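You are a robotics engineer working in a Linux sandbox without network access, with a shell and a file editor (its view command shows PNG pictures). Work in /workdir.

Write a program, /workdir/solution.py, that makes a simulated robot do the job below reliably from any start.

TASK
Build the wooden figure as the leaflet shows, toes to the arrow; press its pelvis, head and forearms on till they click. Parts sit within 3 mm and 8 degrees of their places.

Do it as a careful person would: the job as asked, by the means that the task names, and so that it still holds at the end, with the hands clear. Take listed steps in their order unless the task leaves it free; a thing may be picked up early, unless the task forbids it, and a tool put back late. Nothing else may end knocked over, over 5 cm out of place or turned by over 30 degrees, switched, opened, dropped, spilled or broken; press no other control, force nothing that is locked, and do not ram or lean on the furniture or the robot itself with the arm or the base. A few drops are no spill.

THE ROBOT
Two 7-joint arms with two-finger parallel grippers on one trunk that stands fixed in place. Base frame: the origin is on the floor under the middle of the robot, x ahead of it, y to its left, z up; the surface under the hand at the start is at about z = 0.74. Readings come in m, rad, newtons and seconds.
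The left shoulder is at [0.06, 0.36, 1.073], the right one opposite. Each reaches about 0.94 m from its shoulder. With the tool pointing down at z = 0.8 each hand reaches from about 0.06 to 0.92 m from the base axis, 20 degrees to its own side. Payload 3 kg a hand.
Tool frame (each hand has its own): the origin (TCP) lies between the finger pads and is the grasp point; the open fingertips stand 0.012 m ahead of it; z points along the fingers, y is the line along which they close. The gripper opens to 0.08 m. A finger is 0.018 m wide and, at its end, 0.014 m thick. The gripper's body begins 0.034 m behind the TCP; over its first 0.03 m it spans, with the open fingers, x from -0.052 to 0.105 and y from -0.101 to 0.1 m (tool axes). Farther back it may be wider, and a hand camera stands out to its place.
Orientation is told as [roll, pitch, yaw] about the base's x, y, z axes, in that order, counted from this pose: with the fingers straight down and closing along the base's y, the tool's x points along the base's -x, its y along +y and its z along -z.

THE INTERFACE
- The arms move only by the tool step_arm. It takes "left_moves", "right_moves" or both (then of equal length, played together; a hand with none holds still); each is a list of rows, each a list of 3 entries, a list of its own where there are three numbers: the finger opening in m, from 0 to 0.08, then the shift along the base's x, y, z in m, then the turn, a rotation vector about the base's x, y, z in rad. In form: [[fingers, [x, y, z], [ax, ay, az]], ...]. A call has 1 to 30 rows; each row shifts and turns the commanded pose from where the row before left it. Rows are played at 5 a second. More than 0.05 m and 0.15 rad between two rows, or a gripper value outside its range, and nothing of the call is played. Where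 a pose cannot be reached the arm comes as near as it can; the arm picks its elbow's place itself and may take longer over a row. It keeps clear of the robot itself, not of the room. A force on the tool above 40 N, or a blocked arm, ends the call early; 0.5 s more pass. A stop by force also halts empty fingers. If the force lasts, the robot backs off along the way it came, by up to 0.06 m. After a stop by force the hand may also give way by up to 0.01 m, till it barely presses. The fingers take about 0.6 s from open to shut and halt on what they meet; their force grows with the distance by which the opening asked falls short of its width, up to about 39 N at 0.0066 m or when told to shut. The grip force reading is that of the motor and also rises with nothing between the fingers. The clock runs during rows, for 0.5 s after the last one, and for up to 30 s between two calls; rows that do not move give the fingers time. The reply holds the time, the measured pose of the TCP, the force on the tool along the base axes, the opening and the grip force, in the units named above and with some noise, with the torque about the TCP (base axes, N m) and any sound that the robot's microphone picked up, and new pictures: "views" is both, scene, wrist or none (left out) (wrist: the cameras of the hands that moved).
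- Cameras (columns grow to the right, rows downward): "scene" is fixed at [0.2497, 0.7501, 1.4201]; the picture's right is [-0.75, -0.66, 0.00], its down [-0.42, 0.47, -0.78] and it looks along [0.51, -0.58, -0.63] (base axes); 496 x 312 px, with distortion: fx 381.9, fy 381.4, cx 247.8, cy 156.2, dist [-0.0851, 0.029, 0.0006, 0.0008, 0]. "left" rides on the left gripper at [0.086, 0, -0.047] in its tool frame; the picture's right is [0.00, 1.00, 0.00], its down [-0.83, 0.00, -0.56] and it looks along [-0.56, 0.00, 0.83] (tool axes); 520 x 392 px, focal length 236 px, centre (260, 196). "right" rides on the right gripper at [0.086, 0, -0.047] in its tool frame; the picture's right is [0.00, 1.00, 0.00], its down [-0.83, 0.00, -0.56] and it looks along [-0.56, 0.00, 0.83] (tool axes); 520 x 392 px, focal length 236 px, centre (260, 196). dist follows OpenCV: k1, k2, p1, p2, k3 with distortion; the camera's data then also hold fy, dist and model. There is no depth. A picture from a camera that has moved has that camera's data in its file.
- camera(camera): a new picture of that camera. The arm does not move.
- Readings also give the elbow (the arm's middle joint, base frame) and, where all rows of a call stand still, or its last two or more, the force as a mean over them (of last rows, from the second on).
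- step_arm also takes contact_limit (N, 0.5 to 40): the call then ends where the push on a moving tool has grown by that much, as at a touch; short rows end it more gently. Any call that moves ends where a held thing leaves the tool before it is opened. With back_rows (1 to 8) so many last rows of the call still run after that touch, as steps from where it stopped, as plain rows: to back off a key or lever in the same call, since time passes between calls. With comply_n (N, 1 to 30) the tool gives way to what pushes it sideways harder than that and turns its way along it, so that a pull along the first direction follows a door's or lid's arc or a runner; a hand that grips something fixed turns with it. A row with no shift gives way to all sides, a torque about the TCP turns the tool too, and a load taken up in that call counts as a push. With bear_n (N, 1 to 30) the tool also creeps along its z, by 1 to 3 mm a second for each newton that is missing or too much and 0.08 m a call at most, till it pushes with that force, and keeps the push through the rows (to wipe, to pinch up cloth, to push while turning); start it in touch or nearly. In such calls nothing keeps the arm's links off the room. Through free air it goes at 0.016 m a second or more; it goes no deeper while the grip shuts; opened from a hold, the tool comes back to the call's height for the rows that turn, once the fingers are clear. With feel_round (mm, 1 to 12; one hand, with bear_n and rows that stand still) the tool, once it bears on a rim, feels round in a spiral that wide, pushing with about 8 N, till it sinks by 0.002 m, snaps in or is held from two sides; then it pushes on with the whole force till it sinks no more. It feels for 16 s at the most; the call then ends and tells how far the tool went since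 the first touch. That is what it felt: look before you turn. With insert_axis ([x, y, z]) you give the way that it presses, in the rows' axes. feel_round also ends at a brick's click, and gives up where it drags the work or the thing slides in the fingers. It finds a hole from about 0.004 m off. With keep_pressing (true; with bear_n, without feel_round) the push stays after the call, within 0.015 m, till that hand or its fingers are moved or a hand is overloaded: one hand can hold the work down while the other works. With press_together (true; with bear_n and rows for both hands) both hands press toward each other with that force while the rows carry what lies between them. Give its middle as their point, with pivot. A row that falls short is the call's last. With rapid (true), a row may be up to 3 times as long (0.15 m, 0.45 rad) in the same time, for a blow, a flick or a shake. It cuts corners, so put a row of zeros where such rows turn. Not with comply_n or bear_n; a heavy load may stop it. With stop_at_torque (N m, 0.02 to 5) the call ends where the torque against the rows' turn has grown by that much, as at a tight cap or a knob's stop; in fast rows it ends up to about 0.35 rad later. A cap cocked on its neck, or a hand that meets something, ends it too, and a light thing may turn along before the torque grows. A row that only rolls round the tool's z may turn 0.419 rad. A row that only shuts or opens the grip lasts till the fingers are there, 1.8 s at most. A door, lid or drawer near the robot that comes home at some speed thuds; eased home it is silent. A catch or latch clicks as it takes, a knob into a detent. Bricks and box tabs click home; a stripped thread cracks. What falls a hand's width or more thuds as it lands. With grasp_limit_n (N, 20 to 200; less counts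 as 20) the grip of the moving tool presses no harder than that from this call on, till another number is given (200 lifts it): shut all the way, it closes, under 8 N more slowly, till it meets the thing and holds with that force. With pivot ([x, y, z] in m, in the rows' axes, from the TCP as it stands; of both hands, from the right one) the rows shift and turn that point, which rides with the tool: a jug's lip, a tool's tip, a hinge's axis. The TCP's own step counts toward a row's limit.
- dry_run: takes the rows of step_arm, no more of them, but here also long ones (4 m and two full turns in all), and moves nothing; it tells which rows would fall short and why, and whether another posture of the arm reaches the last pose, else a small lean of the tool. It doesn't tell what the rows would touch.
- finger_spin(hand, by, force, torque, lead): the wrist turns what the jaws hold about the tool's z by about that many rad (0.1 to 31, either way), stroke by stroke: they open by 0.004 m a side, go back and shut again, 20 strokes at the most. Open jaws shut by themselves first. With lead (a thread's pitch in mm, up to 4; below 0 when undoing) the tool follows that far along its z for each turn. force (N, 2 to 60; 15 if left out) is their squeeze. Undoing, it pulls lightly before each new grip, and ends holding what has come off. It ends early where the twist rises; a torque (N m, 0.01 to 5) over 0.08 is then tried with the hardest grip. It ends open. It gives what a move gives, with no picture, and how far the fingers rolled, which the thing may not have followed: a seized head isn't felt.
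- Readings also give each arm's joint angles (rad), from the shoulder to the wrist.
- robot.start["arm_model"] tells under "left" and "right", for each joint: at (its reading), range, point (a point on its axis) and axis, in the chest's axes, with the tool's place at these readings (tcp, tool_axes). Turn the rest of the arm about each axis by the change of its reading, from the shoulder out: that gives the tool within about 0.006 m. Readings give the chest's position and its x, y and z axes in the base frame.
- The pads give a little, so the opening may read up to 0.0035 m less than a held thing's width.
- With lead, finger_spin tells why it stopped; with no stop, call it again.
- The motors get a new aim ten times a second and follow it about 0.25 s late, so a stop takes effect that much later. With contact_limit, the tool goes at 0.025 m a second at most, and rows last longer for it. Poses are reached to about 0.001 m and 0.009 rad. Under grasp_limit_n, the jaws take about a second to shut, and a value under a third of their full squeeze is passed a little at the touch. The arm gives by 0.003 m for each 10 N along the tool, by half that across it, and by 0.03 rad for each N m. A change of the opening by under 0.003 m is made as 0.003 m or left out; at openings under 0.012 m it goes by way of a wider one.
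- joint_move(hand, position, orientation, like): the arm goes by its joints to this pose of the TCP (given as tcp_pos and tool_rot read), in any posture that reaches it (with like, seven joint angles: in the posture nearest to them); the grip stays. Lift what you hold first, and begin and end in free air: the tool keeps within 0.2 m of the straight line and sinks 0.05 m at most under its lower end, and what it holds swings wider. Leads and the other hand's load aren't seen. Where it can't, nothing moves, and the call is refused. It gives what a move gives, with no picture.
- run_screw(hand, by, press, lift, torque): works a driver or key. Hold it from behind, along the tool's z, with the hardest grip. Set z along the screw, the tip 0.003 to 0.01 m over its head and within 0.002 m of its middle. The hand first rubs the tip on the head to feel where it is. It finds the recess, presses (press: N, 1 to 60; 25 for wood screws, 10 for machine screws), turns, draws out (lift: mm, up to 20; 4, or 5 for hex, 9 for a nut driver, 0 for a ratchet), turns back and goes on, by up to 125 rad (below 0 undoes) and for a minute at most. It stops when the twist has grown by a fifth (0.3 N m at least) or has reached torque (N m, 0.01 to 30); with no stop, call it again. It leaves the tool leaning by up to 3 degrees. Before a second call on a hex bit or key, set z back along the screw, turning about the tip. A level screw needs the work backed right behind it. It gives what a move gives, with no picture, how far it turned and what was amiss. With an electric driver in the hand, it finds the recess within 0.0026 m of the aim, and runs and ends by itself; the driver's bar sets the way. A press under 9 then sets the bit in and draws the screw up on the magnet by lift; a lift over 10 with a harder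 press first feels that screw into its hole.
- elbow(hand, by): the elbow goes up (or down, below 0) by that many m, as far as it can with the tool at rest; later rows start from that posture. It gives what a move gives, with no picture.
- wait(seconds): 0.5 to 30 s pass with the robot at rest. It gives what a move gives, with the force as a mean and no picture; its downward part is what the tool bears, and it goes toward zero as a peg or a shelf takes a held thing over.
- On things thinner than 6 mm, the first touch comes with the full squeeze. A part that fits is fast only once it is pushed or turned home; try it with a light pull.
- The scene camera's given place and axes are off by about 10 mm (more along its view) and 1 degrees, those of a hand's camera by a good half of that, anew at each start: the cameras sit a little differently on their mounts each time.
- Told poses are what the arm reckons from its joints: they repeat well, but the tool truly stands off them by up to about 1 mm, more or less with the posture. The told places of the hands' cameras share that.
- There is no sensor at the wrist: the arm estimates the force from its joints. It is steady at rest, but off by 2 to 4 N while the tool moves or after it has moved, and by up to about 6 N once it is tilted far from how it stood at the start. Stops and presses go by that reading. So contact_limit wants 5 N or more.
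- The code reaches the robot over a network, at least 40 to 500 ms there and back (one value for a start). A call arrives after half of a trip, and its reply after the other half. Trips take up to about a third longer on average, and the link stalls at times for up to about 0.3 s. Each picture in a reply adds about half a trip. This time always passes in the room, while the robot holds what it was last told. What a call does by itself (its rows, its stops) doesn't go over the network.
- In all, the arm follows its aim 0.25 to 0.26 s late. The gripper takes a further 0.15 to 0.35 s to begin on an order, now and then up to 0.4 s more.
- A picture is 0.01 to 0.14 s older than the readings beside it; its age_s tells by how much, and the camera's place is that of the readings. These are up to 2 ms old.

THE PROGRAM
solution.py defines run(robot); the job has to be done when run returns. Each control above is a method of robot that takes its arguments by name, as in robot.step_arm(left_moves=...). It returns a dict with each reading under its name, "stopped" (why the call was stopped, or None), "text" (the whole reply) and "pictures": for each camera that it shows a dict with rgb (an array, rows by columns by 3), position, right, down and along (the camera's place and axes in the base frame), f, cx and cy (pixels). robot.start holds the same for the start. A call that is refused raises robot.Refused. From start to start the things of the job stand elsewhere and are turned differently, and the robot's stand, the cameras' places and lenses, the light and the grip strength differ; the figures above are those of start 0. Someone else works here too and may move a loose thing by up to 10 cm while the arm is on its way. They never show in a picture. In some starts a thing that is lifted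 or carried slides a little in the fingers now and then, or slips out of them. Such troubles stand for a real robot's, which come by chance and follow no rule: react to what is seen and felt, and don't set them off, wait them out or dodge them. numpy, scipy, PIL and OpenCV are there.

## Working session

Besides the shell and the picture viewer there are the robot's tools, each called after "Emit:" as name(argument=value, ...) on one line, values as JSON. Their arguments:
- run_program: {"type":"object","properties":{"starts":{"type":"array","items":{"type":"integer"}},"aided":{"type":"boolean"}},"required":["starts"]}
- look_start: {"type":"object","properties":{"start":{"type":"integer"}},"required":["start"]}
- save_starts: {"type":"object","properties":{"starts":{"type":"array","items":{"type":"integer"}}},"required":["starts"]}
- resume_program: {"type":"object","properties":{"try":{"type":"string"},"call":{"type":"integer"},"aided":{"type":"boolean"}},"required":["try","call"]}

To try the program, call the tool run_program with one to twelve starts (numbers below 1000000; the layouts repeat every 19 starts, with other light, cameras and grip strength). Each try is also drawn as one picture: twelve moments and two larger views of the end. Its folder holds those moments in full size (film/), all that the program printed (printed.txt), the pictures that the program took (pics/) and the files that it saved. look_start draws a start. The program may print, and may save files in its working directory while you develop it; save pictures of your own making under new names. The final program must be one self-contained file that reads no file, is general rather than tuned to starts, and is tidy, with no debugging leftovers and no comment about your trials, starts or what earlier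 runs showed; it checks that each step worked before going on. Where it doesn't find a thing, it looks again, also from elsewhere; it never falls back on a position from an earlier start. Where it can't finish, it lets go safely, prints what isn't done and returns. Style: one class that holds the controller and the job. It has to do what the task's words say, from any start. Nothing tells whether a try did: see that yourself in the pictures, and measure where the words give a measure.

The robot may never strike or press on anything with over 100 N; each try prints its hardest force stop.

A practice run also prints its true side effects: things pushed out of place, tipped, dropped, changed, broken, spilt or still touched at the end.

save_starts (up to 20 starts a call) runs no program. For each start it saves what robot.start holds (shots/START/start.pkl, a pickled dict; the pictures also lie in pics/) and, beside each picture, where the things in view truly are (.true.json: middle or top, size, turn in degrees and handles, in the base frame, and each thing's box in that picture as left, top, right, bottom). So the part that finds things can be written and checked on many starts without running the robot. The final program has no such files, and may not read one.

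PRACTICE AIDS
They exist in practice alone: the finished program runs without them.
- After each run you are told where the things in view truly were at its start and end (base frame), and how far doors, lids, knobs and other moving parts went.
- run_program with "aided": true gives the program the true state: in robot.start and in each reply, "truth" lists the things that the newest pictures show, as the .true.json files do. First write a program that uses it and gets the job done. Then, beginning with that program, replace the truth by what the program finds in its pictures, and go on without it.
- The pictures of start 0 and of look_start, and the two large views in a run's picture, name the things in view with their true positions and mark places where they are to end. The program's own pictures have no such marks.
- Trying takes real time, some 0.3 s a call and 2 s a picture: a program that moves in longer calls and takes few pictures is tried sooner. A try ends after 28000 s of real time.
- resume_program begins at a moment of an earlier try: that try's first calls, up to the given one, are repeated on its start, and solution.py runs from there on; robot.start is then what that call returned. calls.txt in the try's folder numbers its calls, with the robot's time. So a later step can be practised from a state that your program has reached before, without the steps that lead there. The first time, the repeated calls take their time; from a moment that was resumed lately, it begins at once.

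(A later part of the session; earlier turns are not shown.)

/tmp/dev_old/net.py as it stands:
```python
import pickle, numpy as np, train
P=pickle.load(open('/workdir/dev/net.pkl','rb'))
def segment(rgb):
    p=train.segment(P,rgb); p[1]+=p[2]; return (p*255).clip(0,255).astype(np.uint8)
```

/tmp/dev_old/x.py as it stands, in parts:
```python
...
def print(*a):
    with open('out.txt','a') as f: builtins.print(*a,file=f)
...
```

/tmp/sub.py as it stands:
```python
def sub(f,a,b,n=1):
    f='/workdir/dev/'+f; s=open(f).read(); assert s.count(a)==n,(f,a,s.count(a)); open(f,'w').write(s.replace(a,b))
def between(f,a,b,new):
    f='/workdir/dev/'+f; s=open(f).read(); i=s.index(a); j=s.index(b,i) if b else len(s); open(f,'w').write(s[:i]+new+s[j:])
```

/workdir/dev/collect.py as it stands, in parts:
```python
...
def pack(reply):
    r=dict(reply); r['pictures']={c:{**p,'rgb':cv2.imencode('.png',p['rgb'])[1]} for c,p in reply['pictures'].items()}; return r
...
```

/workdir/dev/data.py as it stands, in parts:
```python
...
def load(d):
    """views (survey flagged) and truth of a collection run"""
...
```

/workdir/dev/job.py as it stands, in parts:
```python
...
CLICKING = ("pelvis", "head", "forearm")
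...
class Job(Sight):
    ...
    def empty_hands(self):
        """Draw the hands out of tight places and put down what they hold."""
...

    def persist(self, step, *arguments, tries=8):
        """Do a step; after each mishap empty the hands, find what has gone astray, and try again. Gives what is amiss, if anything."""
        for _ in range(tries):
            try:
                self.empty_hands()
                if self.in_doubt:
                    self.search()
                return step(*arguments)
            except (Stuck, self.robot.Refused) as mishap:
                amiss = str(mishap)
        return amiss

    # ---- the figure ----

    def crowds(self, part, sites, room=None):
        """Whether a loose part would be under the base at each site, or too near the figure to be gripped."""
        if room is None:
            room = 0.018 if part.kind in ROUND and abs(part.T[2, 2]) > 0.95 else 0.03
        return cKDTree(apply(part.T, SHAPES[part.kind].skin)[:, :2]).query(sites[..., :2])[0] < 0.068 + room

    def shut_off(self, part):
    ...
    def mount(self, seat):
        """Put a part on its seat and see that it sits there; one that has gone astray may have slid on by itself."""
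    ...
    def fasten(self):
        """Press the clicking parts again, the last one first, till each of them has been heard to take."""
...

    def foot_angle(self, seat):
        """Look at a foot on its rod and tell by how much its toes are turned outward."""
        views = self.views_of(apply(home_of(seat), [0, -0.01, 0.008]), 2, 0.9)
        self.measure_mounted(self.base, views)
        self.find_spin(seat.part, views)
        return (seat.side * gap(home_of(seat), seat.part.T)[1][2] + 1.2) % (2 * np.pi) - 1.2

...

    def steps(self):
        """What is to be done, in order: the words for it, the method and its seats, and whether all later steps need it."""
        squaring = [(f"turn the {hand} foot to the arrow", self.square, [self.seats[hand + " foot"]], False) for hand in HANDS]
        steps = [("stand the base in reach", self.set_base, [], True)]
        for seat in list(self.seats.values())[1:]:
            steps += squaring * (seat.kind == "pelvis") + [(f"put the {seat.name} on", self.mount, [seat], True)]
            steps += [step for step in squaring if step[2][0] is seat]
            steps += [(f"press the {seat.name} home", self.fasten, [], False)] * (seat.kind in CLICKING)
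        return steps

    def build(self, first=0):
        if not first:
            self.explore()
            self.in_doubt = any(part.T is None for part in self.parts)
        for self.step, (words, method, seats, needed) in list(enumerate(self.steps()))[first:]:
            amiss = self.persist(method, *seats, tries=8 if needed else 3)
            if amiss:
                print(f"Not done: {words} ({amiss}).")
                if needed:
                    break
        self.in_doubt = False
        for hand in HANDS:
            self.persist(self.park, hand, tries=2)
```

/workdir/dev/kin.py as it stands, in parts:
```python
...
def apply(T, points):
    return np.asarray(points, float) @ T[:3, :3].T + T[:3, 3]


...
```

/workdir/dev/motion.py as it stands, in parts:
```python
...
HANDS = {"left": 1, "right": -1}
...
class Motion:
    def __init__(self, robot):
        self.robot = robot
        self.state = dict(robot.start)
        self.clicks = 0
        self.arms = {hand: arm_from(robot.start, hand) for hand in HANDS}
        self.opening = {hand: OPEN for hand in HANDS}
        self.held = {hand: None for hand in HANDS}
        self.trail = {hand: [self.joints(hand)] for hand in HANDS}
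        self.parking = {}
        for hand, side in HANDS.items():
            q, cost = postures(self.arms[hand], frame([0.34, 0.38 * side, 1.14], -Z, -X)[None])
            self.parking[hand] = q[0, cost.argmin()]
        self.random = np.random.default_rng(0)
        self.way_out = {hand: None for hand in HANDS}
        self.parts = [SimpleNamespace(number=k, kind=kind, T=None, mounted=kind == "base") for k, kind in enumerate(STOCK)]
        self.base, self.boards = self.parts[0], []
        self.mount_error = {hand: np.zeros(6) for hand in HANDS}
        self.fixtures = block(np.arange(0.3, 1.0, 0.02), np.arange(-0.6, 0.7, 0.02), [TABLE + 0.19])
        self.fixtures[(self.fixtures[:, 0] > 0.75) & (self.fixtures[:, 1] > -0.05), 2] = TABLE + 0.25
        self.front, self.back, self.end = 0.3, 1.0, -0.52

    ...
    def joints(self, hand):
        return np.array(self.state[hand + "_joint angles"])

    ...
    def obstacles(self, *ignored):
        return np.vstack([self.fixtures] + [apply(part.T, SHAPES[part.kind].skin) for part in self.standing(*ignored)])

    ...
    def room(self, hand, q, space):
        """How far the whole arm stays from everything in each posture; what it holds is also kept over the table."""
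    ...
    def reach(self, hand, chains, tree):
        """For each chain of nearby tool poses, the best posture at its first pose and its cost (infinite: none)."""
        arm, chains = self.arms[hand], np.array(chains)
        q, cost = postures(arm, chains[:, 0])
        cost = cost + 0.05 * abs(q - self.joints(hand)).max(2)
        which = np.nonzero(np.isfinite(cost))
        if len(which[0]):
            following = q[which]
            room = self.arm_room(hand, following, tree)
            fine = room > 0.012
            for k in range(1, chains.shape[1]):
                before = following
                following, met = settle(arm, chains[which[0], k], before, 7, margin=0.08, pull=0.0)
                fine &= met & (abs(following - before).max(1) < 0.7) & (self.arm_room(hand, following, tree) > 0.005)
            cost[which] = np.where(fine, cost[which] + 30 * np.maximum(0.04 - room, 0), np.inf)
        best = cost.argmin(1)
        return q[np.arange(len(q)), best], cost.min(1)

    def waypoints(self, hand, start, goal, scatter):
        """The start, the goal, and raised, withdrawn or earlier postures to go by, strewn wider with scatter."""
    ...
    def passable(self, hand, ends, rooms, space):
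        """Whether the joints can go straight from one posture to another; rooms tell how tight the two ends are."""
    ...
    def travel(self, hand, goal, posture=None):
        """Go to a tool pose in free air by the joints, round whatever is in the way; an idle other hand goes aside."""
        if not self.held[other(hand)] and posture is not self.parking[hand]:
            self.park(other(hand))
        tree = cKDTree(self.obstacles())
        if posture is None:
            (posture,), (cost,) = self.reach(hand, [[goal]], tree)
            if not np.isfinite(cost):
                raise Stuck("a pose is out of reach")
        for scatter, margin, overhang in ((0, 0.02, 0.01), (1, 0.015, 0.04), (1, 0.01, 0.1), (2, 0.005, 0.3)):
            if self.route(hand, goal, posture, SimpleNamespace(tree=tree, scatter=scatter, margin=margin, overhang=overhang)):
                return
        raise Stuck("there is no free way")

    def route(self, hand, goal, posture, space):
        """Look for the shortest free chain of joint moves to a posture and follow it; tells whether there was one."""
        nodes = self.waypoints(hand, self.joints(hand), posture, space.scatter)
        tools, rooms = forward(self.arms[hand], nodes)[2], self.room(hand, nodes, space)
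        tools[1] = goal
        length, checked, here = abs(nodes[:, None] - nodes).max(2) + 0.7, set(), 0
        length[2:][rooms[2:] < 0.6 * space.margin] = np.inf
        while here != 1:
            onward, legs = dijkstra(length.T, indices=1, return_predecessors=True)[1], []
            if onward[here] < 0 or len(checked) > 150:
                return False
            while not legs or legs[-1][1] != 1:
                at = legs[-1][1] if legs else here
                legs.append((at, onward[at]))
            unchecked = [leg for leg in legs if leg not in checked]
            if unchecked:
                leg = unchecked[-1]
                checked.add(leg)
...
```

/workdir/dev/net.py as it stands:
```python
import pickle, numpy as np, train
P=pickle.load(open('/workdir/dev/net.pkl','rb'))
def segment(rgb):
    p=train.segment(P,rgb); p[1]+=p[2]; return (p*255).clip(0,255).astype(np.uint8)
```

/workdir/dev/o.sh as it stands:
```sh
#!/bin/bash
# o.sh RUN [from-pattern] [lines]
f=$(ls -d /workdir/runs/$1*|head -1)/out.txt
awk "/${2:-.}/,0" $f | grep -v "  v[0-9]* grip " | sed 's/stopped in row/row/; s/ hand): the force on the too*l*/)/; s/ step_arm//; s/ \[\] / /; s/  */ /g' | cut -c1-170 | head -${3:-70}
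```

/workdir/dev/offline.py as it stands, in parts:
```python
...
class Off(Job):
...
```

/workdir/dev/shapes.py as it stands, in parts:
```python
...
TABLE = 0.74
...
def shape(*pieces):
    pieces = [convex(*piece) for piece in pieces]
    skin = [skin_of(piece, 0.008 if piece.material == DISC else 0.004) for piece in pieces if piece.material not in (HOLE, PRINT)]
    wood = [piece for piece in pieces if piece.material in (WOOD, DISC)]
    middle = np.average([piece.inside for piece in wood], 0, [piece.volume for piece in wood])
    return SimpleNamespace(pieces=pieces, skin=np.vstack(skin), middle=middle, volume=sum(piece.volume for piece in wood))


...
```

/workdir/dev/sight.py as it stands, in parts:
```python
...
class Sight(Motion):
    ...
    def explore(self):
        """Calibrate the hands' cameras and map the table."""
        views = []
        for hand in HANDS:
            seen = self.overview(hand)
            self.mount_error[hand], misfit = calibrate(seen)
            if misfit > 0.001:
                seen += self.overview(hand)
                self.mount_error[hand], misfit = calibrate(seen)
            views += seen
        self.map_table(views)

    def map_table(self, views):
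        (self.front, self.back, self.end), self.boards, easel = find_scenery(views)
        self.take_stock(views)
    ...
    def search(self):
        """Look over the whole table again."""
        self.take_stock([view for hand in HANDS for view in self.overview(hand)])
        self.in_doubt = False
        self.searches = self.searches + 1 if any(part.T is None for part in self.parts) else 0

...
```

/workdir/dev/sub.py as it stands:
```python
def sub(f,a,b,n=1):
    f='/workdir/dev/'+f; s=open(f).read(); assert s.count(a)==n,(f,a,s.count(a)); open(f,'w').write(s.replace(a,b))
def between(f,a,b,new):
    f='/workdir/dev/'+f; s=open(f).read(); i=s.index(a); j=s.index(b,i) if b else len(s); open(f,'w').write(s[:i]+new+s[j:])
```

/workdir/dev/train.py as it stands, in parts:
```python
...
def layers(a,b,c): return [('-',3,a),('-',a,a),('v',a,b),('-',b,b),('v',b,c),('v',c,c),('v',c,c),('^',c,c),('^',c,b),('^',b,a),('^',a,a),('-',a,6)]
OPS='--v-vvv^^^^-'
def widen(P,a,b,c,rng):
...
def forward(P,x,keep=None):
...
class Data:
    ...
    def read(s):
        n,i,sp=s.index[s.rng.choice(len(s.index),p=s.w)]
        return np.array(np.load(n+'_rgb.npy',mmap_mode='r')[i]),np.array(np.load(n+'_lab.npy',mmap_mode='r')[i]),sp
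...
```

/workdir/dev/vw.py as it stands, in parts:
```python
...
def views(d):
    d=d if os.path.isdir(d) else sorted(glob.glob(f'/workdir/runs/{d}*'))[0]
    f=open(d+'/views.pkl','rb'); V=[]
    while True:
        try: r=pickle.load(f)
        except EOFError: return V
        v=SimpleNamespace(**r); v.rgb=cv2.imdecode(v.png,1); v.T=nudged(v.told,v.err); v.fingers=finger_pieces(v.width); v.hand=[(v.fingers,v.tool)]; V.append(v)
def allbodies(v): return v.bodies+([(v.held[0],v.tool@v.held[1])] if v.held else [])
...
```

```bash
cd /workdir/dev; export OPENBLAS_NUM_THREADS=1; cat offline.py offall.sh /tmp/g8.py; timeout 500 python3 /tmp/g8.py 7 2>&1 | tail -40 | cut -c1-220
```

```text
"""kinematic dry run of the whole job on stored scenes: offline.py 'layouts' [jitter seed]"""
import sys,pickle,time,os,glob,traceback
import job,sight
from job import *
np.set_printoptions(precision=2,suppress=True,linewidth=200)
def make_scenes():
    import data; from collect import unpack
    for d in data.RUNS:
        n=int(d.split('start')[1])%19; f=f'/workdir/scenes/{n}.pkl'
        if os.path.exists(f): continue
        old=not os.path.exists(d+'/data.pkl'); st=pickle.load(open(d+('/log.pkl' if old else '/data.pkl'),'rb'))[0]
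        st={k:v for k,v in st.items() if k not in('pictures','truth')}
        V=[v for v in data.load(d)[0] if v.survey]; data.seg(V,'/workdir/dev/net.pkl'); j=Job(SimpleNamespace(start=st)); j.map_table(V)
        print(n,[p.kind for p in j.parts if p.T is None],[p.kind for p in j.standing() if p.T[2,2]<0.95],np.round([j.front,j.back,j.end],2),flush=True)
        pickle.dump({'start':st,'T':[p.T for p in j.parts],**{k:getattr(j,k) for k in('boards','fixtures','front','back','end')}},open(f,'wb'))
class Off(Job):
    def __init__(s,sc,verbose):
        super().__init__(SimpleNamespace(start=sc['start'],Refused=KeyError)); s.n=0; s.out=[]; s.verbose=verbose; s.expect=0
        for k in('boards','fixtures','front','back','end'): setattr(s,k,sc[k])
        for p,T in zip(s.parts,sc['T']): p.T=T
    def say(s,*a):
        s.out.append(' '.join(map(str,a)))
        if s.verbose: print(*a,flush=True)
    def put(s,h,T,q):
        q,met=settle(s.arms[h],T[None],np.array(q)[None],10,margin=0.03,pull=0.0)
        if not met[0]: s.say('!unreach',h)
        s.state.update({h+'_tcp_pos':T[:3,3],h+'_tool_rot':euler(T[:3,:3]),h+'_joint angles':q[0]})
    def call(s,c,**a):
        s.n+=1
        if c=='joint_move': s.put(a['hand'],pose(a['position'],Rotation.from_euler('xyz',a['orientation']).as_matrix()@TOOL_DOWN),a['like'])
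        for h in HANDS:
            if h+'_moves' in a:
                T=s.tool(h); assert len(a[h+'_moves'])<=30
                for w,d,r in a[h+'_moves']:
                    assert np.linalg.norm(d)<=0.05 and np.linalg.norm(r)<=0.15
                    T=pose(T[:3,3]+d,Rotation.from_rotvec(r).as_matrix()@T[:3,:3])
                s.put(h,T,s.joints(h)); s.state[h+'_grip_width']=w or (s.held[h].width if s.held[h] else s.expect)
        return {'stopped':None,'text':''}
    def look(s,h,*g,**k): return s.slide(h,*g) if g else s.fingers(h,s.opening[h],1)
    def recognise(s,*a): pass
    def measure_mounted(s,*a): pass
    def sits(s,*a): return True
    def explore(s): pass
    def search(s): s.in_doubt=False
    def press(s,hand,seat,clicks): s.clicks=clicks
    def foot_angle(s,seat):
        s.views_of(apply(home_of(seat),[0,-0.01,0.008]),2,0.9); return seat.side*gap(home_of(seat),seat.part.T)[1][2]
    def nudge(s,seat,a,b): super().nudge(seat,a,b); seat.part.T=home_of(seat)@turn(Z,seat.side*b)
    def grip(s,p):
        s.expect=p.grasp.width
        if s.verbose: print(f'{s.n} grip {p.part.kind} {p.hand} {p.part.T[:3,3]} w{s.expect} tilt{np.degrees(np.arccos(-p.grasp.tool[2,2].clip(-1,1))):.0f} cost{p.cost:.1f}',flush=True)
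        super().grip(p)
    def put_down(s,h,g):
        if s.held[h] is s.base: s.say('B')
        super().put_down(h,g)
    def set_aside(s,p,*a):
        r=super().set_aside(p,*a); s.say('+' if r else 'NO',p.kind); return r
def main():
    job.fit=lambda k,T,*a,**kw:(T,1,100)
    for n in eval(sys.argv[1]):
        o=Off(pickle.load(open(f'/workdir/scenes/{n}.pkl','rb')),'-v' in sys.argv); t=time.time()
        Stuck.__init__=lambda self,*a:(Exception.__init__(self,*a),o.say('!!',*a))[0]
        o.persist=lambda step,*a,tries:Job.persist(o,step,*a,tries=2)
        o.build(); r='ok' if all(s.part for s in o.seats.values()) else 'FAIL '+o.steps()[o.step][0]
        print(n,r,o.n,f'{time.time()-t:.0f}s site{o.site[:2]}','; '.join(o.out)[:400],flush=True)
if __name__=='__main__':
    os.makedirs('/workdir/scenes',exist_ok=True)
    make_scenes() if sys.argv[1]=='make' else main()
#!/bin/bash
export OPENBLAS_NUM_THREADS=1; cd /workdir/dev
L=${1:-list(range(19))}
timeout 560 python3 offline.py "($L)[0::2]" $2 > /tmp/o0 2>&1 & timeout 560 python3 offline.py "($L)[1::2]" $2 > /tmp/o1 2>&1; wait; cat /tmp/o0 /tmp/o1 | sort -n | cut -c1-260
import sys; sys.path.insert(0,'/workdir/dev')
from offline import *
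job.fit=lambda k,T,*a,**kw:(T,1,100)
o=Off(pickle.load(open(f'/workdir/scenes/{sys.argv[1]}.pkl','rb')),True)
ro=o.route
def r2(hand,goal,posture,space):
    r=ro(hand,goal,posture,space)
    if not r:
        q=np.array([o.joints(hand),posture]); print('FAIL',hand,space.margin,o.room(hand,q,space)*1000,o.arm_room(hand,q,space.tree)*1000,goal[:3,3],o.tool(hand)[:3,3],o.held[hand] and o.held[hand].kind)
    return r
o.route=r2
o.persist=lambda step,*a,tries:Job.persist(o,step,*a,tries=1)
o.build()
NO pelvis
0 grip base left [0.73 0.02 0.74] w0.032 tilt0 cost0.3
B
15 grip pelvis left [0.62 0.05 0.76] w0.052 tilt0 cost2.2
+ pelvis
31 grip base right [ 0.75 -0.02  0.74] w0.032 tilt0 cost0.1
B
46 grip foot left [0.59 0.2  0.74] w0.018 tilt0 cost1.0
83 grip foot right [0.61 0.09 0.74] w0.045 tilt0 cost3.4
110 grip shin right [ 0.57 -0.12  0.74] w0.02 tilt0 cost0.7
+ shin
139 grip shin left [0.53 0.12 0.74] w0.02 tilt0 cost0.0
159 grip shin right [ 0.88 -0.01  0.74] w0.02 tilt62 cost2.2
178 grip knee left [0.57 0.16 0.74] w0.018 tilt0 cost1.1
196 grip knee left [0.84 0.13 0.74] w0.018 tilt15 cost1.5
214 grip thigh left [0.57 0.44 0.74] w0.024 tilt0 cost-0.1
232 grip thigh left [0.66 0.15 0.74] w0.024 tilt0 cost0.1
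262 grip pelvis left [0.52 0.32 0.76] w0.052 tilt0 cost0.6
281 grip waist right [ 0.69 -0.11  0.74] w0.026 tilt15 cost1.4
301 grip chest right [ 0.55 -0.36  0.74] w0.032 tilt0 cost0.6
318 grip neck right [ 0.87 -0.09  0.74] w0.017 tilt38 cost1.8
338 grip head right [ 0.69 -0.15  0.76] w0.041 tilt27 cost9.9
FAIL right 0.02 [ 26.13 -11.92] [26.13 92.4 ] [0.47 0.15 0.84] [ 0.68 -0.17  0.81] head
FAIL right 0.015 [26.13 18.08] [26.13 92.4 ] [0.47 0.15 0.84] [ 0.68 -0.17  0.81] head
FAIL right 0.01 [26.13 30.  ] [26.13 92.4 ] [0.47 0.15 0.84] [ 0.68 -0.17  0.81] head
FAIL right 0.005 [26.13 30.  ] [26.13 92.4 ] [0.47 0.15 0.84] [ 0.68 -0.17  0.81] head
Not done: put the head on (there is no free way).
FAIL right 0.02 [ 26.13 -11.92] [26.13 92.4 ] [0.47 0.15 0.84] [ 0.68 -0.17  0.81] head
```

```bash
cd /workdir/dev; export OPENBLAS_NUM_THREADS=1; cat > /tmp/g9.py <<'E'
import sys; sys.path.insert(0,'/workdir/dev')
from offline import *
job.fit=lambda k,T,*a,**kw:(T,1,100)
o=Off(pickle.load(open(f'/workdir/scenes/{sys.argv[1]}.pkl','rb')),False)
ro=o.route
def r2(hand,goal,posture,space):
    r=ro(hand,goal,posture,space)
    if not r and space.overhang>0.2:
        nodes=o.waypoints(hand,o.joints(hand),posture,2); rooms=o.room(hand,nodes,space); T=forward(o.arms[hand],nodes)[2]
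        print(nodes[:2],len(nodes),(rooms>0.003).sum(),'site',o.site,'front',o.front,T[:2,:3,2])
        for k in range(2,len(nodes)):
            if rooms[k]>0.003: 
                a,b=o.passable(hand,nodes[[0,k]],rooms[[0,k]],space),o.passable(hand,nodes[[k,1]],rooms[[k,1]],space)
                if a or b: print(k,T[k,:3,3],int(a),int(b))
        sys.exit()
    return r
o.route=r2
o.persist=lambda step,*a,tries:Job.persist(o,step,*a,tries=1)
o.build()
E
timeout 500 python3 /tmp/g9.py 7 2>&1 | tail -60 | cut -c1-220 | paste - - -; cat /tmp/tr2.txt | tail -2
```

```text
[[ 0.22  0.93  0.02  1.29  0.16  1.37  0.3 ]	 [ 0.93  0.82  0.05  1.4  -0.32  1.31 -0.45]] 70 59 site [ 0.62 -0.02  0.74] front 0.49400000000000027 [[-0.45  0.07 -0.89]	 [ 0.03 -0.45 -0.89]]
2 [ 0.7  -0.14  0.9 ] 1 0	3 [ 0.72 -0.13  0.79] 1 0	4 [ 0.62 -0.2   1.06] 1 0
5 [ 0.73 -0.21  0.93] 1 0	6 [ 0.57 -0.28  1.11] 1 0	7 [ 0.69 -0.22  0.84] 1 0
8 [ 0.68 -0.16  0.88] 1 0	9 [ 0.63 -0.18  1.02] 1 0	10 [ 0.54 -0.2   0.96] 1 0
11 [ 0.59 -0.28  1.13] 1 0	12 [ 0.7  -0.24  0.95] 1 0	13 [ 0.7  -0.22  0.86] 1 0
14 [ 0.68 -0.29  1.02] 1 0	15 [ 0.59 -0.21  0.95] 1 0	16 [ 0.54 -0.25  1.08] 1 0
18 [ 0.73 -0.14  0.95] 1 0	19 [ 0.66 -0.22  1.03] 1 0	20 [ 0.65 -0.22  0.99] 1 0
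21 [ 0.53 -0.22  1.16] 1 0	22 [ 0.74 -0.24  0.86] 1 0	23 [ 0.72 -0.12  0.81] 1 0
24 [ 0.73 -0.15  0.95] 1 0	25 [ 0.64 -0.17  0.95] 1 0	26 [ 0.55 -0.26  1.09] 1 0
27 [0.4  0.19 0.89] 0 1	30 [0.4  0.06 1.07] 0 1	31 [0.52 0.11 0.97] 0 1
33 [0.42 0.06 0.87] 0 1	34 [ 0.41 -0.    1.2 ] 0 1	37 [ 0.51 -0.01  1.09] 0 1
42 [0.39 0.02 1.09] 0 1	43 [0.4  0.13 0.91] 0 1	45 [0.48 0.12 0.95] 0 1
46 [0.39 0.07 0.93] 0 1	48 [ 0.62 -0.33  1.13] 1 0	49 [ 0.63 -0.33  1.13] 1 0
50 [ 0.62 -0.34  1.16] 1 0	51 [ 0.57 -0.3   1.21] 1 0	52 [ 0.58 -0.28  1.19] 1 0
53 [ 0.64 -0.31  1.15] 1 0	54 [ 0.67 -0.24  1.07] 1 0	55 [ 0.62 -0.33  1.17] 1 0
56 [ 0.58 -0.32  1.19] 1 0	57 [ 0.56 -0.32  1.23] 1 0	58 [ 0.64 -0.29  1.12] 1 0
59 [ 0.63 -0.34  1.16] 1 0	60 [ 0.61 -0.26  1.17] 1 0	62 [ 0.57 -0.32  1.22] 1 0
63 [ 0.61 -0.19  1.14] 1 0	64 [ 0.34 -0.38  1.14] 1 0	66 [ 0.76 -0.13  1.07] 1 0
67 [ 0.59 -0.06  1.12] 0 1	68 [ 0.65 -0.23  1.23] 1 0	69 [ 0.7  -0.24  0.82] 1 0
3500 0.2286 272
4000 0.2434 326
```

```bash
cd /workdir/dev; export OPENBLAS_NUM_THREADS=1; python3 - <<'E'
from sub import *
sub('motion.py',"""        length[2:][rooms[2:] < 0.6 * space.margin] = np.inf
""","""        length[2:, 2:] += 4 * np.maximum(TABLE + 0.4 - np.minimum.outer(tools[2:, 2, 3], tools[2:, 2, 3]), 0)
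        length[2:][rooms[2:] < 0.6 * space.margin] = np.inf
""")
sub('motion.py',"len(checked) > 150","len(checked) > 150 * (1 + space.scatter)")
E
timeout 500 python3 /tmp/g8.py 7 2>&1 | tail -12 | cut -c1-220;  cat /tmp/tr2.txt | tail -1
```

```text
262 grip pelvis left [0.52 0.32 0.76] w0.052 tilt0 cost0.6
281 grip waist right [ 0.69 -0.11  0.74] w0.026 tilt15 cost1.4
301 grip chest right [ 0.55 -0.36  0.74] w0.032 tilt0 cost0.6
318 grip neck right [ 0.87 -0.09  0.74] w0.017 tilt38 cost1.8
338 grip head right [ 0.69 -0.15  0.76] w0.041 tilt27 cost9.9
FAIL right 0.02 [ 26.13 -11.92] [26.13 92.4 ] [0.47 0.15 0.84] [ 0.68 -0.17  0.81] head
+ head
355 grip head left [0.51 0.12 0.75] w0.029 tilt0 cost0.5
376 grip upper arm right [ 0.54 -0.23  0.74] w0.017 tilt27 cost0.6
396 grip upper arm right [ 0.54 -0.06  0.74] w0.017 tilt0 cost0.4
415 grip forearm right [ 0.64 -0.29  0.75] w0.0085 tilt38 cost1.0
432 grip forearm right [ 0.64 -0.35  0.75] w0.0085 tilt0 cost-0.1
5500 0.2186 478
```

```bash
cd /workdir/dev; export OPENBLAS_NUM_THREADS=1; cat > /tmp/a6.py <<'E'
import sys; sys.path.insert(0,'/workdir/dev')
from vw import *
for r in ['016_start57','019_start60','023_start62','023_start65','023_start69']:
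    seen=set()
    for i,v in enumerate(views(r)):
        for t in v.truth:
            if 'forearm' in t['name']:
                B=[(np.linalg.norm(apply(T,[0,0,.035])-t['centre']),T) for k,T in allbodies(v) if k=='forearm']
                if not B: continue
                e,T=min(B,key=lambda b:b[0]); key=(t['yaw']//3,t['tilt']//3)
                if key in seen: continue
                seen.add(key); print(r,i,t['centre'],t['size'],'true',t['yaw'],t['tilt'],'mine',np.degrees([np.arctan2(T[1,0],T[0,0]),np.arccos(T[2,2].clip(-1,1))]).round(),round(e*1000,1),v.held and v.held[0])
E
python3 /tmp/a6.py; ls ../runs/023_start69; tail -25 ../runs/023_start69/printed.txt | cut -c1-250
```

```text
016_start57 0 [0.646, -0.229, 0.783] [0.017, 0.015, 0.071] true -93.0 0 mine [-92.   0.] 0.9 None
016_start57 58 [0.642, -0.289, 0.829] [0.017, 0.015, 0.071] true -94.0 1 mine [-96.   1.] 1.5 forearm
016_start57 64 [0.594, 0.107, 1.054] [0.017, 0.015, 0.071] true -29.0 58 mine [91. 50.] 8.4 None
016_start57 67 [0.562, -0.162, 1.106] [0.017, 0.015, 0.071] true -83.0 50 mine [-87.  50.] 20.7 forearm
016_start57 69 [0.6, -0.104, 1.065] [0.017, 0.015, 0.071] true -88.0 56 mine [-88.  50.] 20.5 forearm
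016_start57 70 [0.598, -0.082, 1.061] [0.017, 0.015, 0.071] true -91.0 73 mine [-88.  50.] 22.6 forearm
016_start57 71 [0.562, -0.161, 1.105] [0.017, 0.015, 0.071] true -87.0 50 mine [-87.  50.] 21.8 forearm
016_start57 73 [0.6, -0.103, 1.061] [0.017, 0.015, 0.071] true -88.0 50 mine [-89.  50.] 21.5 forearm
016_start57 74 [0.905, 0.008, 0.746] [0.017, 0.015, 0.071] true -83.0 94 mine [91. 50.] 451.3 forearm
016_start57 74 [0.593, 0.111, 1.053] [0.017, 0.015, 0.071] true -81.0 64 mine [91. 50.] 11.2 forearm
023_start69 28 [0.64, -0.29, 0.783] [0.017, 0.015, 0.071] true -90.0 0 mine [-91.   0.] 1.4 None
calls.txt
film
film.png
joints.pkl
out.txt
pics
printed.txt
scene.pkl
solution.py
state0.pkl
state1.pkl
state10.pkl
state11.pkl
state12.pkl
state13.pkl
state14.pkl
state15.pkl
state16.pkl
state17.pkl
state18.pkl
state19.pkl
state2.pkl
state20.pkl
state21.pkl
state22.pkl
state23.pkl
state24.pkl
state25.pkl
state3.pkl
state4.pkl
state5.pkl
state6.pkl
state7.pkl
state8.pkl
state9.pkl
views.pkl
done 628 268 1520.7
```

```bash
cd /workdir/dev; export OPENBLAS_NUM_THREADS=1; ./o.sh 023_start69 '' 900 | tail -32 | cut -c1-170; python3 vw.py 023_start69 '[252,253,254,255,256,257,262,263,264,265,266,267]' 170
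```

```text
 refused joint_move it found no way there; nothing moved from [0.13, 1.19, 0.06, 0.94, 0.73, 0.86, 1.54] like [0.21, 0.04, 0.03, 1.78, -0.21, 1.09, 0.39]
 refused joint_move it found no way there; nothing moved from [0.13, 1.19, 0.06, 0.94, 0.73, 0.86, 1.54] like [0.29, 0.08, 0.03, 1.72, -0.57, 1.03, -2.51]
 refused joint_move it found no way there; nothing moved from [0.09, 0.19, 0.06, 1.48, 0.59, 1.01, 0.97] like [0.85, 0.43, 0.11, 1.52, -0.61, 1.26, -3.03]
 refused joint_move it found no way there; nothing moved from [0.09, 0.19, 0.06, 1.48, 0.59, 1.01, 0.97] like [0.09, -0.06, 0.01, 1.86, -0.49, 0.89, -1.52]
 refused joint_move it found no way there; nothing moved from [0.26, 0.26, 0.11, 1.47, 0.61, 1.08, -0.54] like [0.85, 0.43, 0.11, 1.52, -0.61, 1.26, -3.03]
 refused joint_move it found no way there; nothing moved from [0.26, 0.26, 0.11, 1.47, 0.61, 1.08, -0.54] like [0.28, 0.24, 0.06, 1.5, -0.24, 1.15, -2.32]
 v248 carrier chest d[-0.5 0.6 0.8] a[-0. -0.1 -0.2] sh0.98/90 err[-0.4 0.1 2.2] tilt0/0 yaw90/91
 v249 carrier chest d[-0.1 0.7 0.5] a[-0.1 -0.1 0.2] sh0.97/36 err[-0.6 0.8 2.6] tilt0/0 yaw90/91
 v249 c586 over seat [-0.3 0. 21.7] pin18 F[-0.7 -0.1 -1. ]
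 v249 c587 over seat [-0.2 0.3 12.2] pin18 F[-1. 1.4 -1.6]
 v250 c589 over seat [ 0.3 -0.2 0.7] pin18 F[-1. 0.5 -1.9]
 v251 sits upper arm True d[-0.2 0.2 -0.4] sh0.95/21 err[-0. 0.9 2.6] tilt50/50 yaw-132/15
== step 22 put the left forearm on c591 t1428.1 real813
c591 grip forearm right at[ 640.6 -350.7 749.3] tilt0 w8+16 cost-0.1
 v253 see forearm d[0.3 0.3 0.4] sh1.00/139 
 v256 carrier upper arm d[ 1.9 -1.1 -0.3] a[-0. -0. -1.5] sh0.79/47 err[ 1. -0.7 1.3] tilt50/51 yaw-133/155
 v257 carrier upper arm d[-0.3 -0.2 -0.1] a[-0.1 0. 0.4] sh0.82/77 err[ 0.8 -0.9 1.2] tilt50/51 yaw-133/155
 v257 c604 over seat [-0.1 -0.8 13. ] pin10 F[ 1.4 -2.8 0.5]
 v258 c606 over seat [ 1. -0.3 2.5] pin10 F[ 1. -2.1 1.1]
 c607 lim=12 None ['heard: snap'] r F[ 1. -6.6 6.9] p[ 605.8 -114.8 1071.3]
 v259 sits forearm True d[ 0.3 -0.4 -1.6] sh0.88/64 
== step 23 press the left forearm home c609 t1472.3 real841
== step 24 put the right forearm on c609 t1472.3 real841
c609 grip forearm right at[ 640.5 -290.7 749. ] tilt38 w8+16 cost1.2
 v261 see forearm d[ 0.1 -0. 0.4] sh0.96/184 
 v264 carrier upper arm d[-1.4 0.9 -0.4] a[-0.1 -0. 0.3] sh0.96/122 err[-0.3 -0.4 3.1] tilt50/51 yaw-131/15
 v265 carrier upper arm d[ 0.2 -0.3 -0.2] a[-0.1 -0. 0. ] sh0.96/164 err[-0.1 -0.7 2.9] tilt50/51 yaw-131/15
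 v265 c622 over seat [-0.6 0.2 13.1] pin10 F[ 0.5 -0.9 -0.4]
 v266 c624 over seat [-0. 0.7 3.3] pin10 F[-0.6 -1.3 -1.1]
 c625 lim=12 None ['heard: snap'] r F[-0.5 2.1 4.3] p[ 601.8 114.5 1074.3]
 v267 sits forearm True d[-1.5 -0.7 0.2] sh0.98/86 
== step 25 press the right forearm home c627 t1517.0 real869
```

View /workdir/v/a.png

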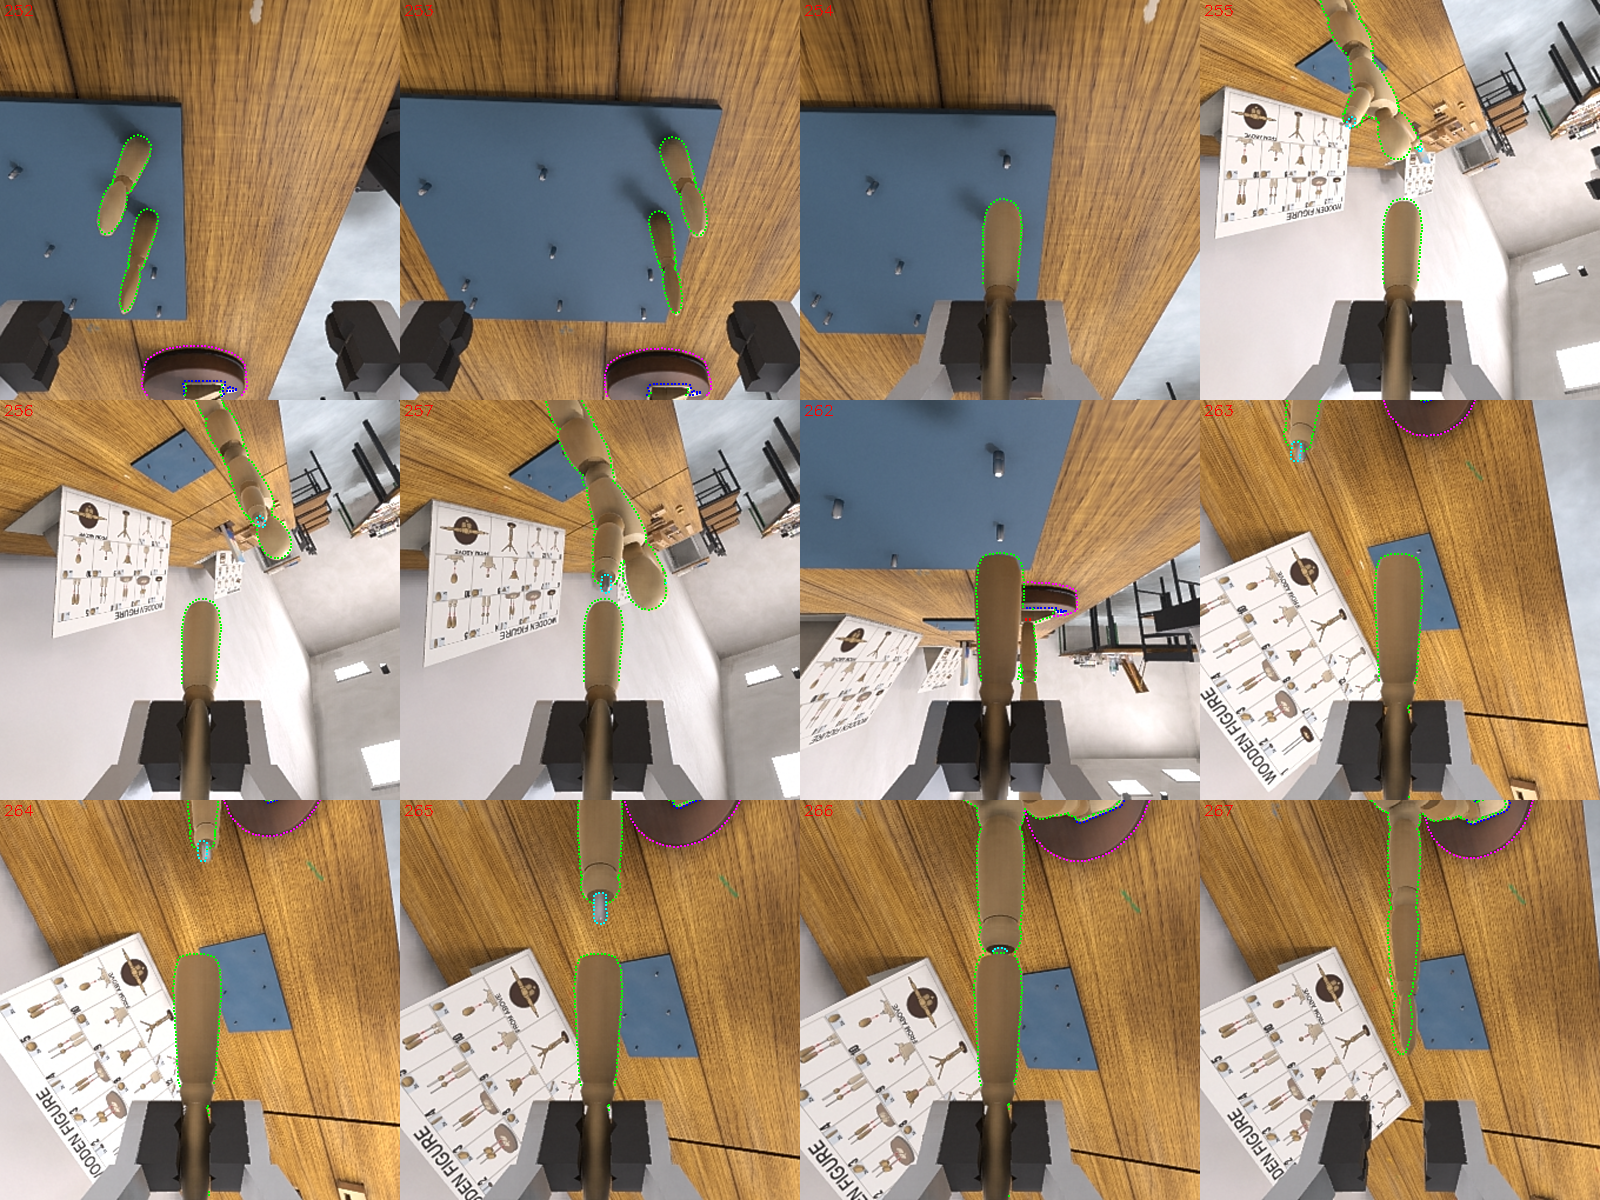

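```bash
cd /workdir/dev; export OPENBLAS_NUM_THREADS=1; python3 - <<'E'
from sub import *
# shunned poses
sub('motion.py',"""        self.way_out = {hand: None for hand in HANDS}
""","""        self.way_out = {hand: None for hand in HANDS}
        self.last_goal, self.shunned = None, []
""")
sub('motion.py',"""        cost = cost + 0.05 * abs(q - self.joints(hand)).max(2)
""","""        cost = cost + 0.05 * abs(q - self.joints(hand)).max(2)
        for T in (T for side, T in self.shunned if side == hand):
            cost += 1.5 * np.exp(-(((chains[:, 0] - T) * [2, 2, 2, 20]) ** 2).sum((1, 2)))[:, None]
""")
sub('motion.py',"""        tree = cKDTree(self.obstacles())
        if posture is None:""","""        tree, self.last_goal = cKDTree(self.obstacles()), (hand, goal)
        if posture is None:""")
between('job.py',"    def persist(","    # ---- the figure ----",'''    def persist(self, step, *arguments, tries=8):
        """Do a step; after a mishap empty the hands, find what is astray and try another way. Gives what is amiss, if anything."""
        self.shunned = []
        for _ in range(tries):
            try:
                self.empty_hands()
                if self.in_doubt:
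                    self.search()
                return step(*arguments)
            except (Stuck, self.robot.Refused) as mishap:
                amiss = str(mishap)
                print(f"Mishap: {amiss}.")
                self.shunned += [self.last_goal] if self.last_goal else []
        return amiss

''')
between('job.py',"    def steps(self):","XXXEND",'') if 0 else None
s=open('job.py').read(); a=s.index("    def steps(self):")
s=s[:a]+'''    def steps(self):
        """What is to be done, in order: the words for it, the method and its seats, and whether all later steps need it."""
        squaring = [(f"turn the {hand} foot to the arrow", self.square, [self.seats[hand + " foot"]], False) for hand in HANDS]
        steps = [("find the parts", self.explore, [], True), ("stand the base in reach", self.set_base, [], True)]
        for seat in list(self.seats.values())[1:]:
            steps += squaring * (seat.kind == "pelvis") + [(f"put the {seat.name} on", self.mount, [seat], True)]
            steps += [step for step in squaring if step[2][0] is seat]
            steps += [(f"press the {seat.name} home", self.fasten, [], False)] * (seat.kind in CLICKING)
        return steps + squaring + [("see that the figure stands whole", self.inspect, [], False)]

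    def build(self, first=0):
        steps, undone = self.steps()[first:], {}
        for k, (words, method, seats, needed) in enumerate(steps):
            self.step = first + k
            undone[words] = self.persist(method, *seats, tries=8 if needed else 3)
            if undone[words] and needed:
                undone.update({later[0]: "not begun" for later in steps[k + 1:]})
                break
        self.in_doubt = False
        for hand in HANDS:
            undone[f"take the {hand} hand away"] = self.persist(self.park, hand, tries=2)
        print("\\n".join(f"Not done: {words} ({amiss})." for words, amiss in undone.items() if amiss) or "The figure is built.")
'''
s=s.replace('''    def foot_angle(self, seat):''','''    def inspect(self):
        """See that the head and the arms are still on, and put back what is not."""
        for seat in self.seats.values():
            if seat.kind in ("head", "upper arm", "forearm"):
                self.mount(seat)
        self.fasten()

    def foot_angle(self, seat):''')
open('job.py','w').write(s)
sub('sight.py',"""        self.map_table(views)

""","""        self.map_table(views)
        self.in_doubt = any(part.T is None for part in self.parts)

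""")
E
grep -n 'last.txt\|def persist\|s.step' harness.py offline.py | cut -c1-150; tail -1 /tmp/tr2.txt /tmp/tr3.txt 2>/dev/null || tail -n1 /tmp/tr2.txt /tmp/tr3.txt
```

```text
harness.py:26:    def steps(s): return super().steps()[:int(open('/workdir/dev/last.txt').read())+1 if os.path.exists('/workdir/dev/last.txt') else No
harness.py:27:    def persist(s,step,*a,**k):
harness.py:29:        log(f'== step {s.step} {s.steps()[s.step][0]} c{s.n} t{s.state["time"]:.1f} real{time.time()-s.t0:.0f}')
harness.py:31:        pickle.dump(d,open(f'state{s.step}.pkl','wb'))
==> /tmp/tr2.txt <==
7000 0.2127 593

==> /tmp/tr3.txt <==
6500 0.2236 615
```

```bash
cd /workdir/dev; export OPENBLAS_NUM_THREADS=1; python3 - <<'E'
from sub import *
sub('job.py','''(f"press the {seat.name} home", self.fasten''','''("press the clicking parts home", self.fasten''')
E
cat > net.py <<'E'
import base64, lzma, functools, os
import numpy as np, cv2
from weights import WEIGHTS, WIDTHS
# ----


@functools.cache
def network():
    """The layers of the pixel classifier, a small U-Net: the change of scale before each, its kernels and its biases."""
    a, b, c = WIDTHS
    channels = [3, a, a, b, b, c, c, c, c, b, a, a, 6]
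    data, layers = io.BytesIO(lzma.decompress(base64.b85decode("".join(WEIGHTS.split())))), []
    for change, inputs, outputs in zip("--v-vvv^^^^-", channels, channels[1:]):
        scale, bias = np.frombuffer(data.read(4 * outputs), np.float16).astype(np.float32).reshape(2, -1, 1)
        kernels = np.frombuffer(data.read(9 * inputs * outputs), np.int8).reshape(outputs, -1)
        layers.append((change, kernels * scale, bias))
    return layers


def segment(rgb):
    """For each material a map (0 to 255) of how surely the picture shows it; holes also count as wood."""
    height, width, _ = rgb.shape
    padded = cv2.copyMakeBorder(rgb, 0, -height % 16, 0, -width % 16, cv2.BORDER_REFLECT)
    red, green, blue = np.log(np.moveaxis(padded, 2, 0).astype(np.float32) + 8)
    x, skipped = np.stack([1.5 * (green - 4.4), 5 * (red - green) - 1, 3 * (green - blue) - 1]), []
    for change, kernels, bias in network():
        if change == "v":
            skipped.append(x)
            x = (x[:, ::2, ::2] + x[:, ::2, 1::2] + x[:, 1::2, ::2] + x[:, 1::2, 1::2]) / 4
        elif change == "^":
            x = x.repeat(2, 1).repeat(2, 2) + skipped.pop()
        windows = np.lib.stride_tricks.sliding_window_view(np.pad(x, ((0, 0), (1, 1), (1, 1))), (3, 3), (1, 2))
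        scores = np.stack([kernels @ row.reshape(kernels.shape[1], -1) + bias for row in windows.transpose(1, 3, 4, 0, 2)], 1)
        x = np.maximum(scores, 0.1 * scores)
    odds = np.exp(scores - scores.max(0))[:, :height, :width]
    maps = odds / odds.sum(0)
    maps[WOOD] += maps[HOLE]
    return (255 * maps).clip(0, 255).astype(np.uint8)
E
sed -i 's/^import base64, lzma, functools, os/import base64, lzma, functools, io\nfrom shapes import WOOD, HOLE/' net.py
cat > pack.py <<'E'
"""usage: pack.py NET.pkl : writes weights.py"""
import sys,pickle,lzma,base64,numpy as np
P=pickle.load(open(sys.argv[1],'rb')); raw=b''
for W,b in P:
    s=(np.maximum(abs(W).max(1,keepdims=True),1e-4)/31).astype(np.float16)
    raw+=s.tobytes()+b.astype(np.float16).tobytes()+np.round(W/s.astype(np.float32)).astype(np.int8).tobytes()
t=base64.b85encode(lzma.compress(raw,format=lzma.FORMAT_ALONE,filters=[dict(id=lzma.FILTER_LZMA1,preset=9,lc=0,lp=0,pb=0,dict_size=65536)])).decode()
open('/workdir/dev/weights.py','w').write(f'WIDTHS = {(len(P[0][1]),len(P[2][1]),len(P[4][1]))}\nWEIGHTS = """\n'+'\n'.join(t[i:i+130] for i in range(0,len(t),130))+'\n"""\n'); print(len(raw),len(t))
E
python3 pack.py net1.pkl; python3 - <<'E'
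import time,pickle,numpy as np,train,net,cv2
rgb=cv2.imread('/workdir/start0/pics/000_left.png')[...,::-1].copy(); P=pickle.load(open('net1.pkl','rb'))
for _ in range(2):
    t=time.process_time(); p=train.segment(P,rgb); a=time.process_time(); m=net.segment(rgb); b=time.process_time()
p[1]+=p[2]; print(a-t,b-a,abs(p*255-m).max())
E
python3 -V
```

```text
23406 20402
0.15336066000000004 0.04708232000000001 2.056778
Python 3.13.15
```

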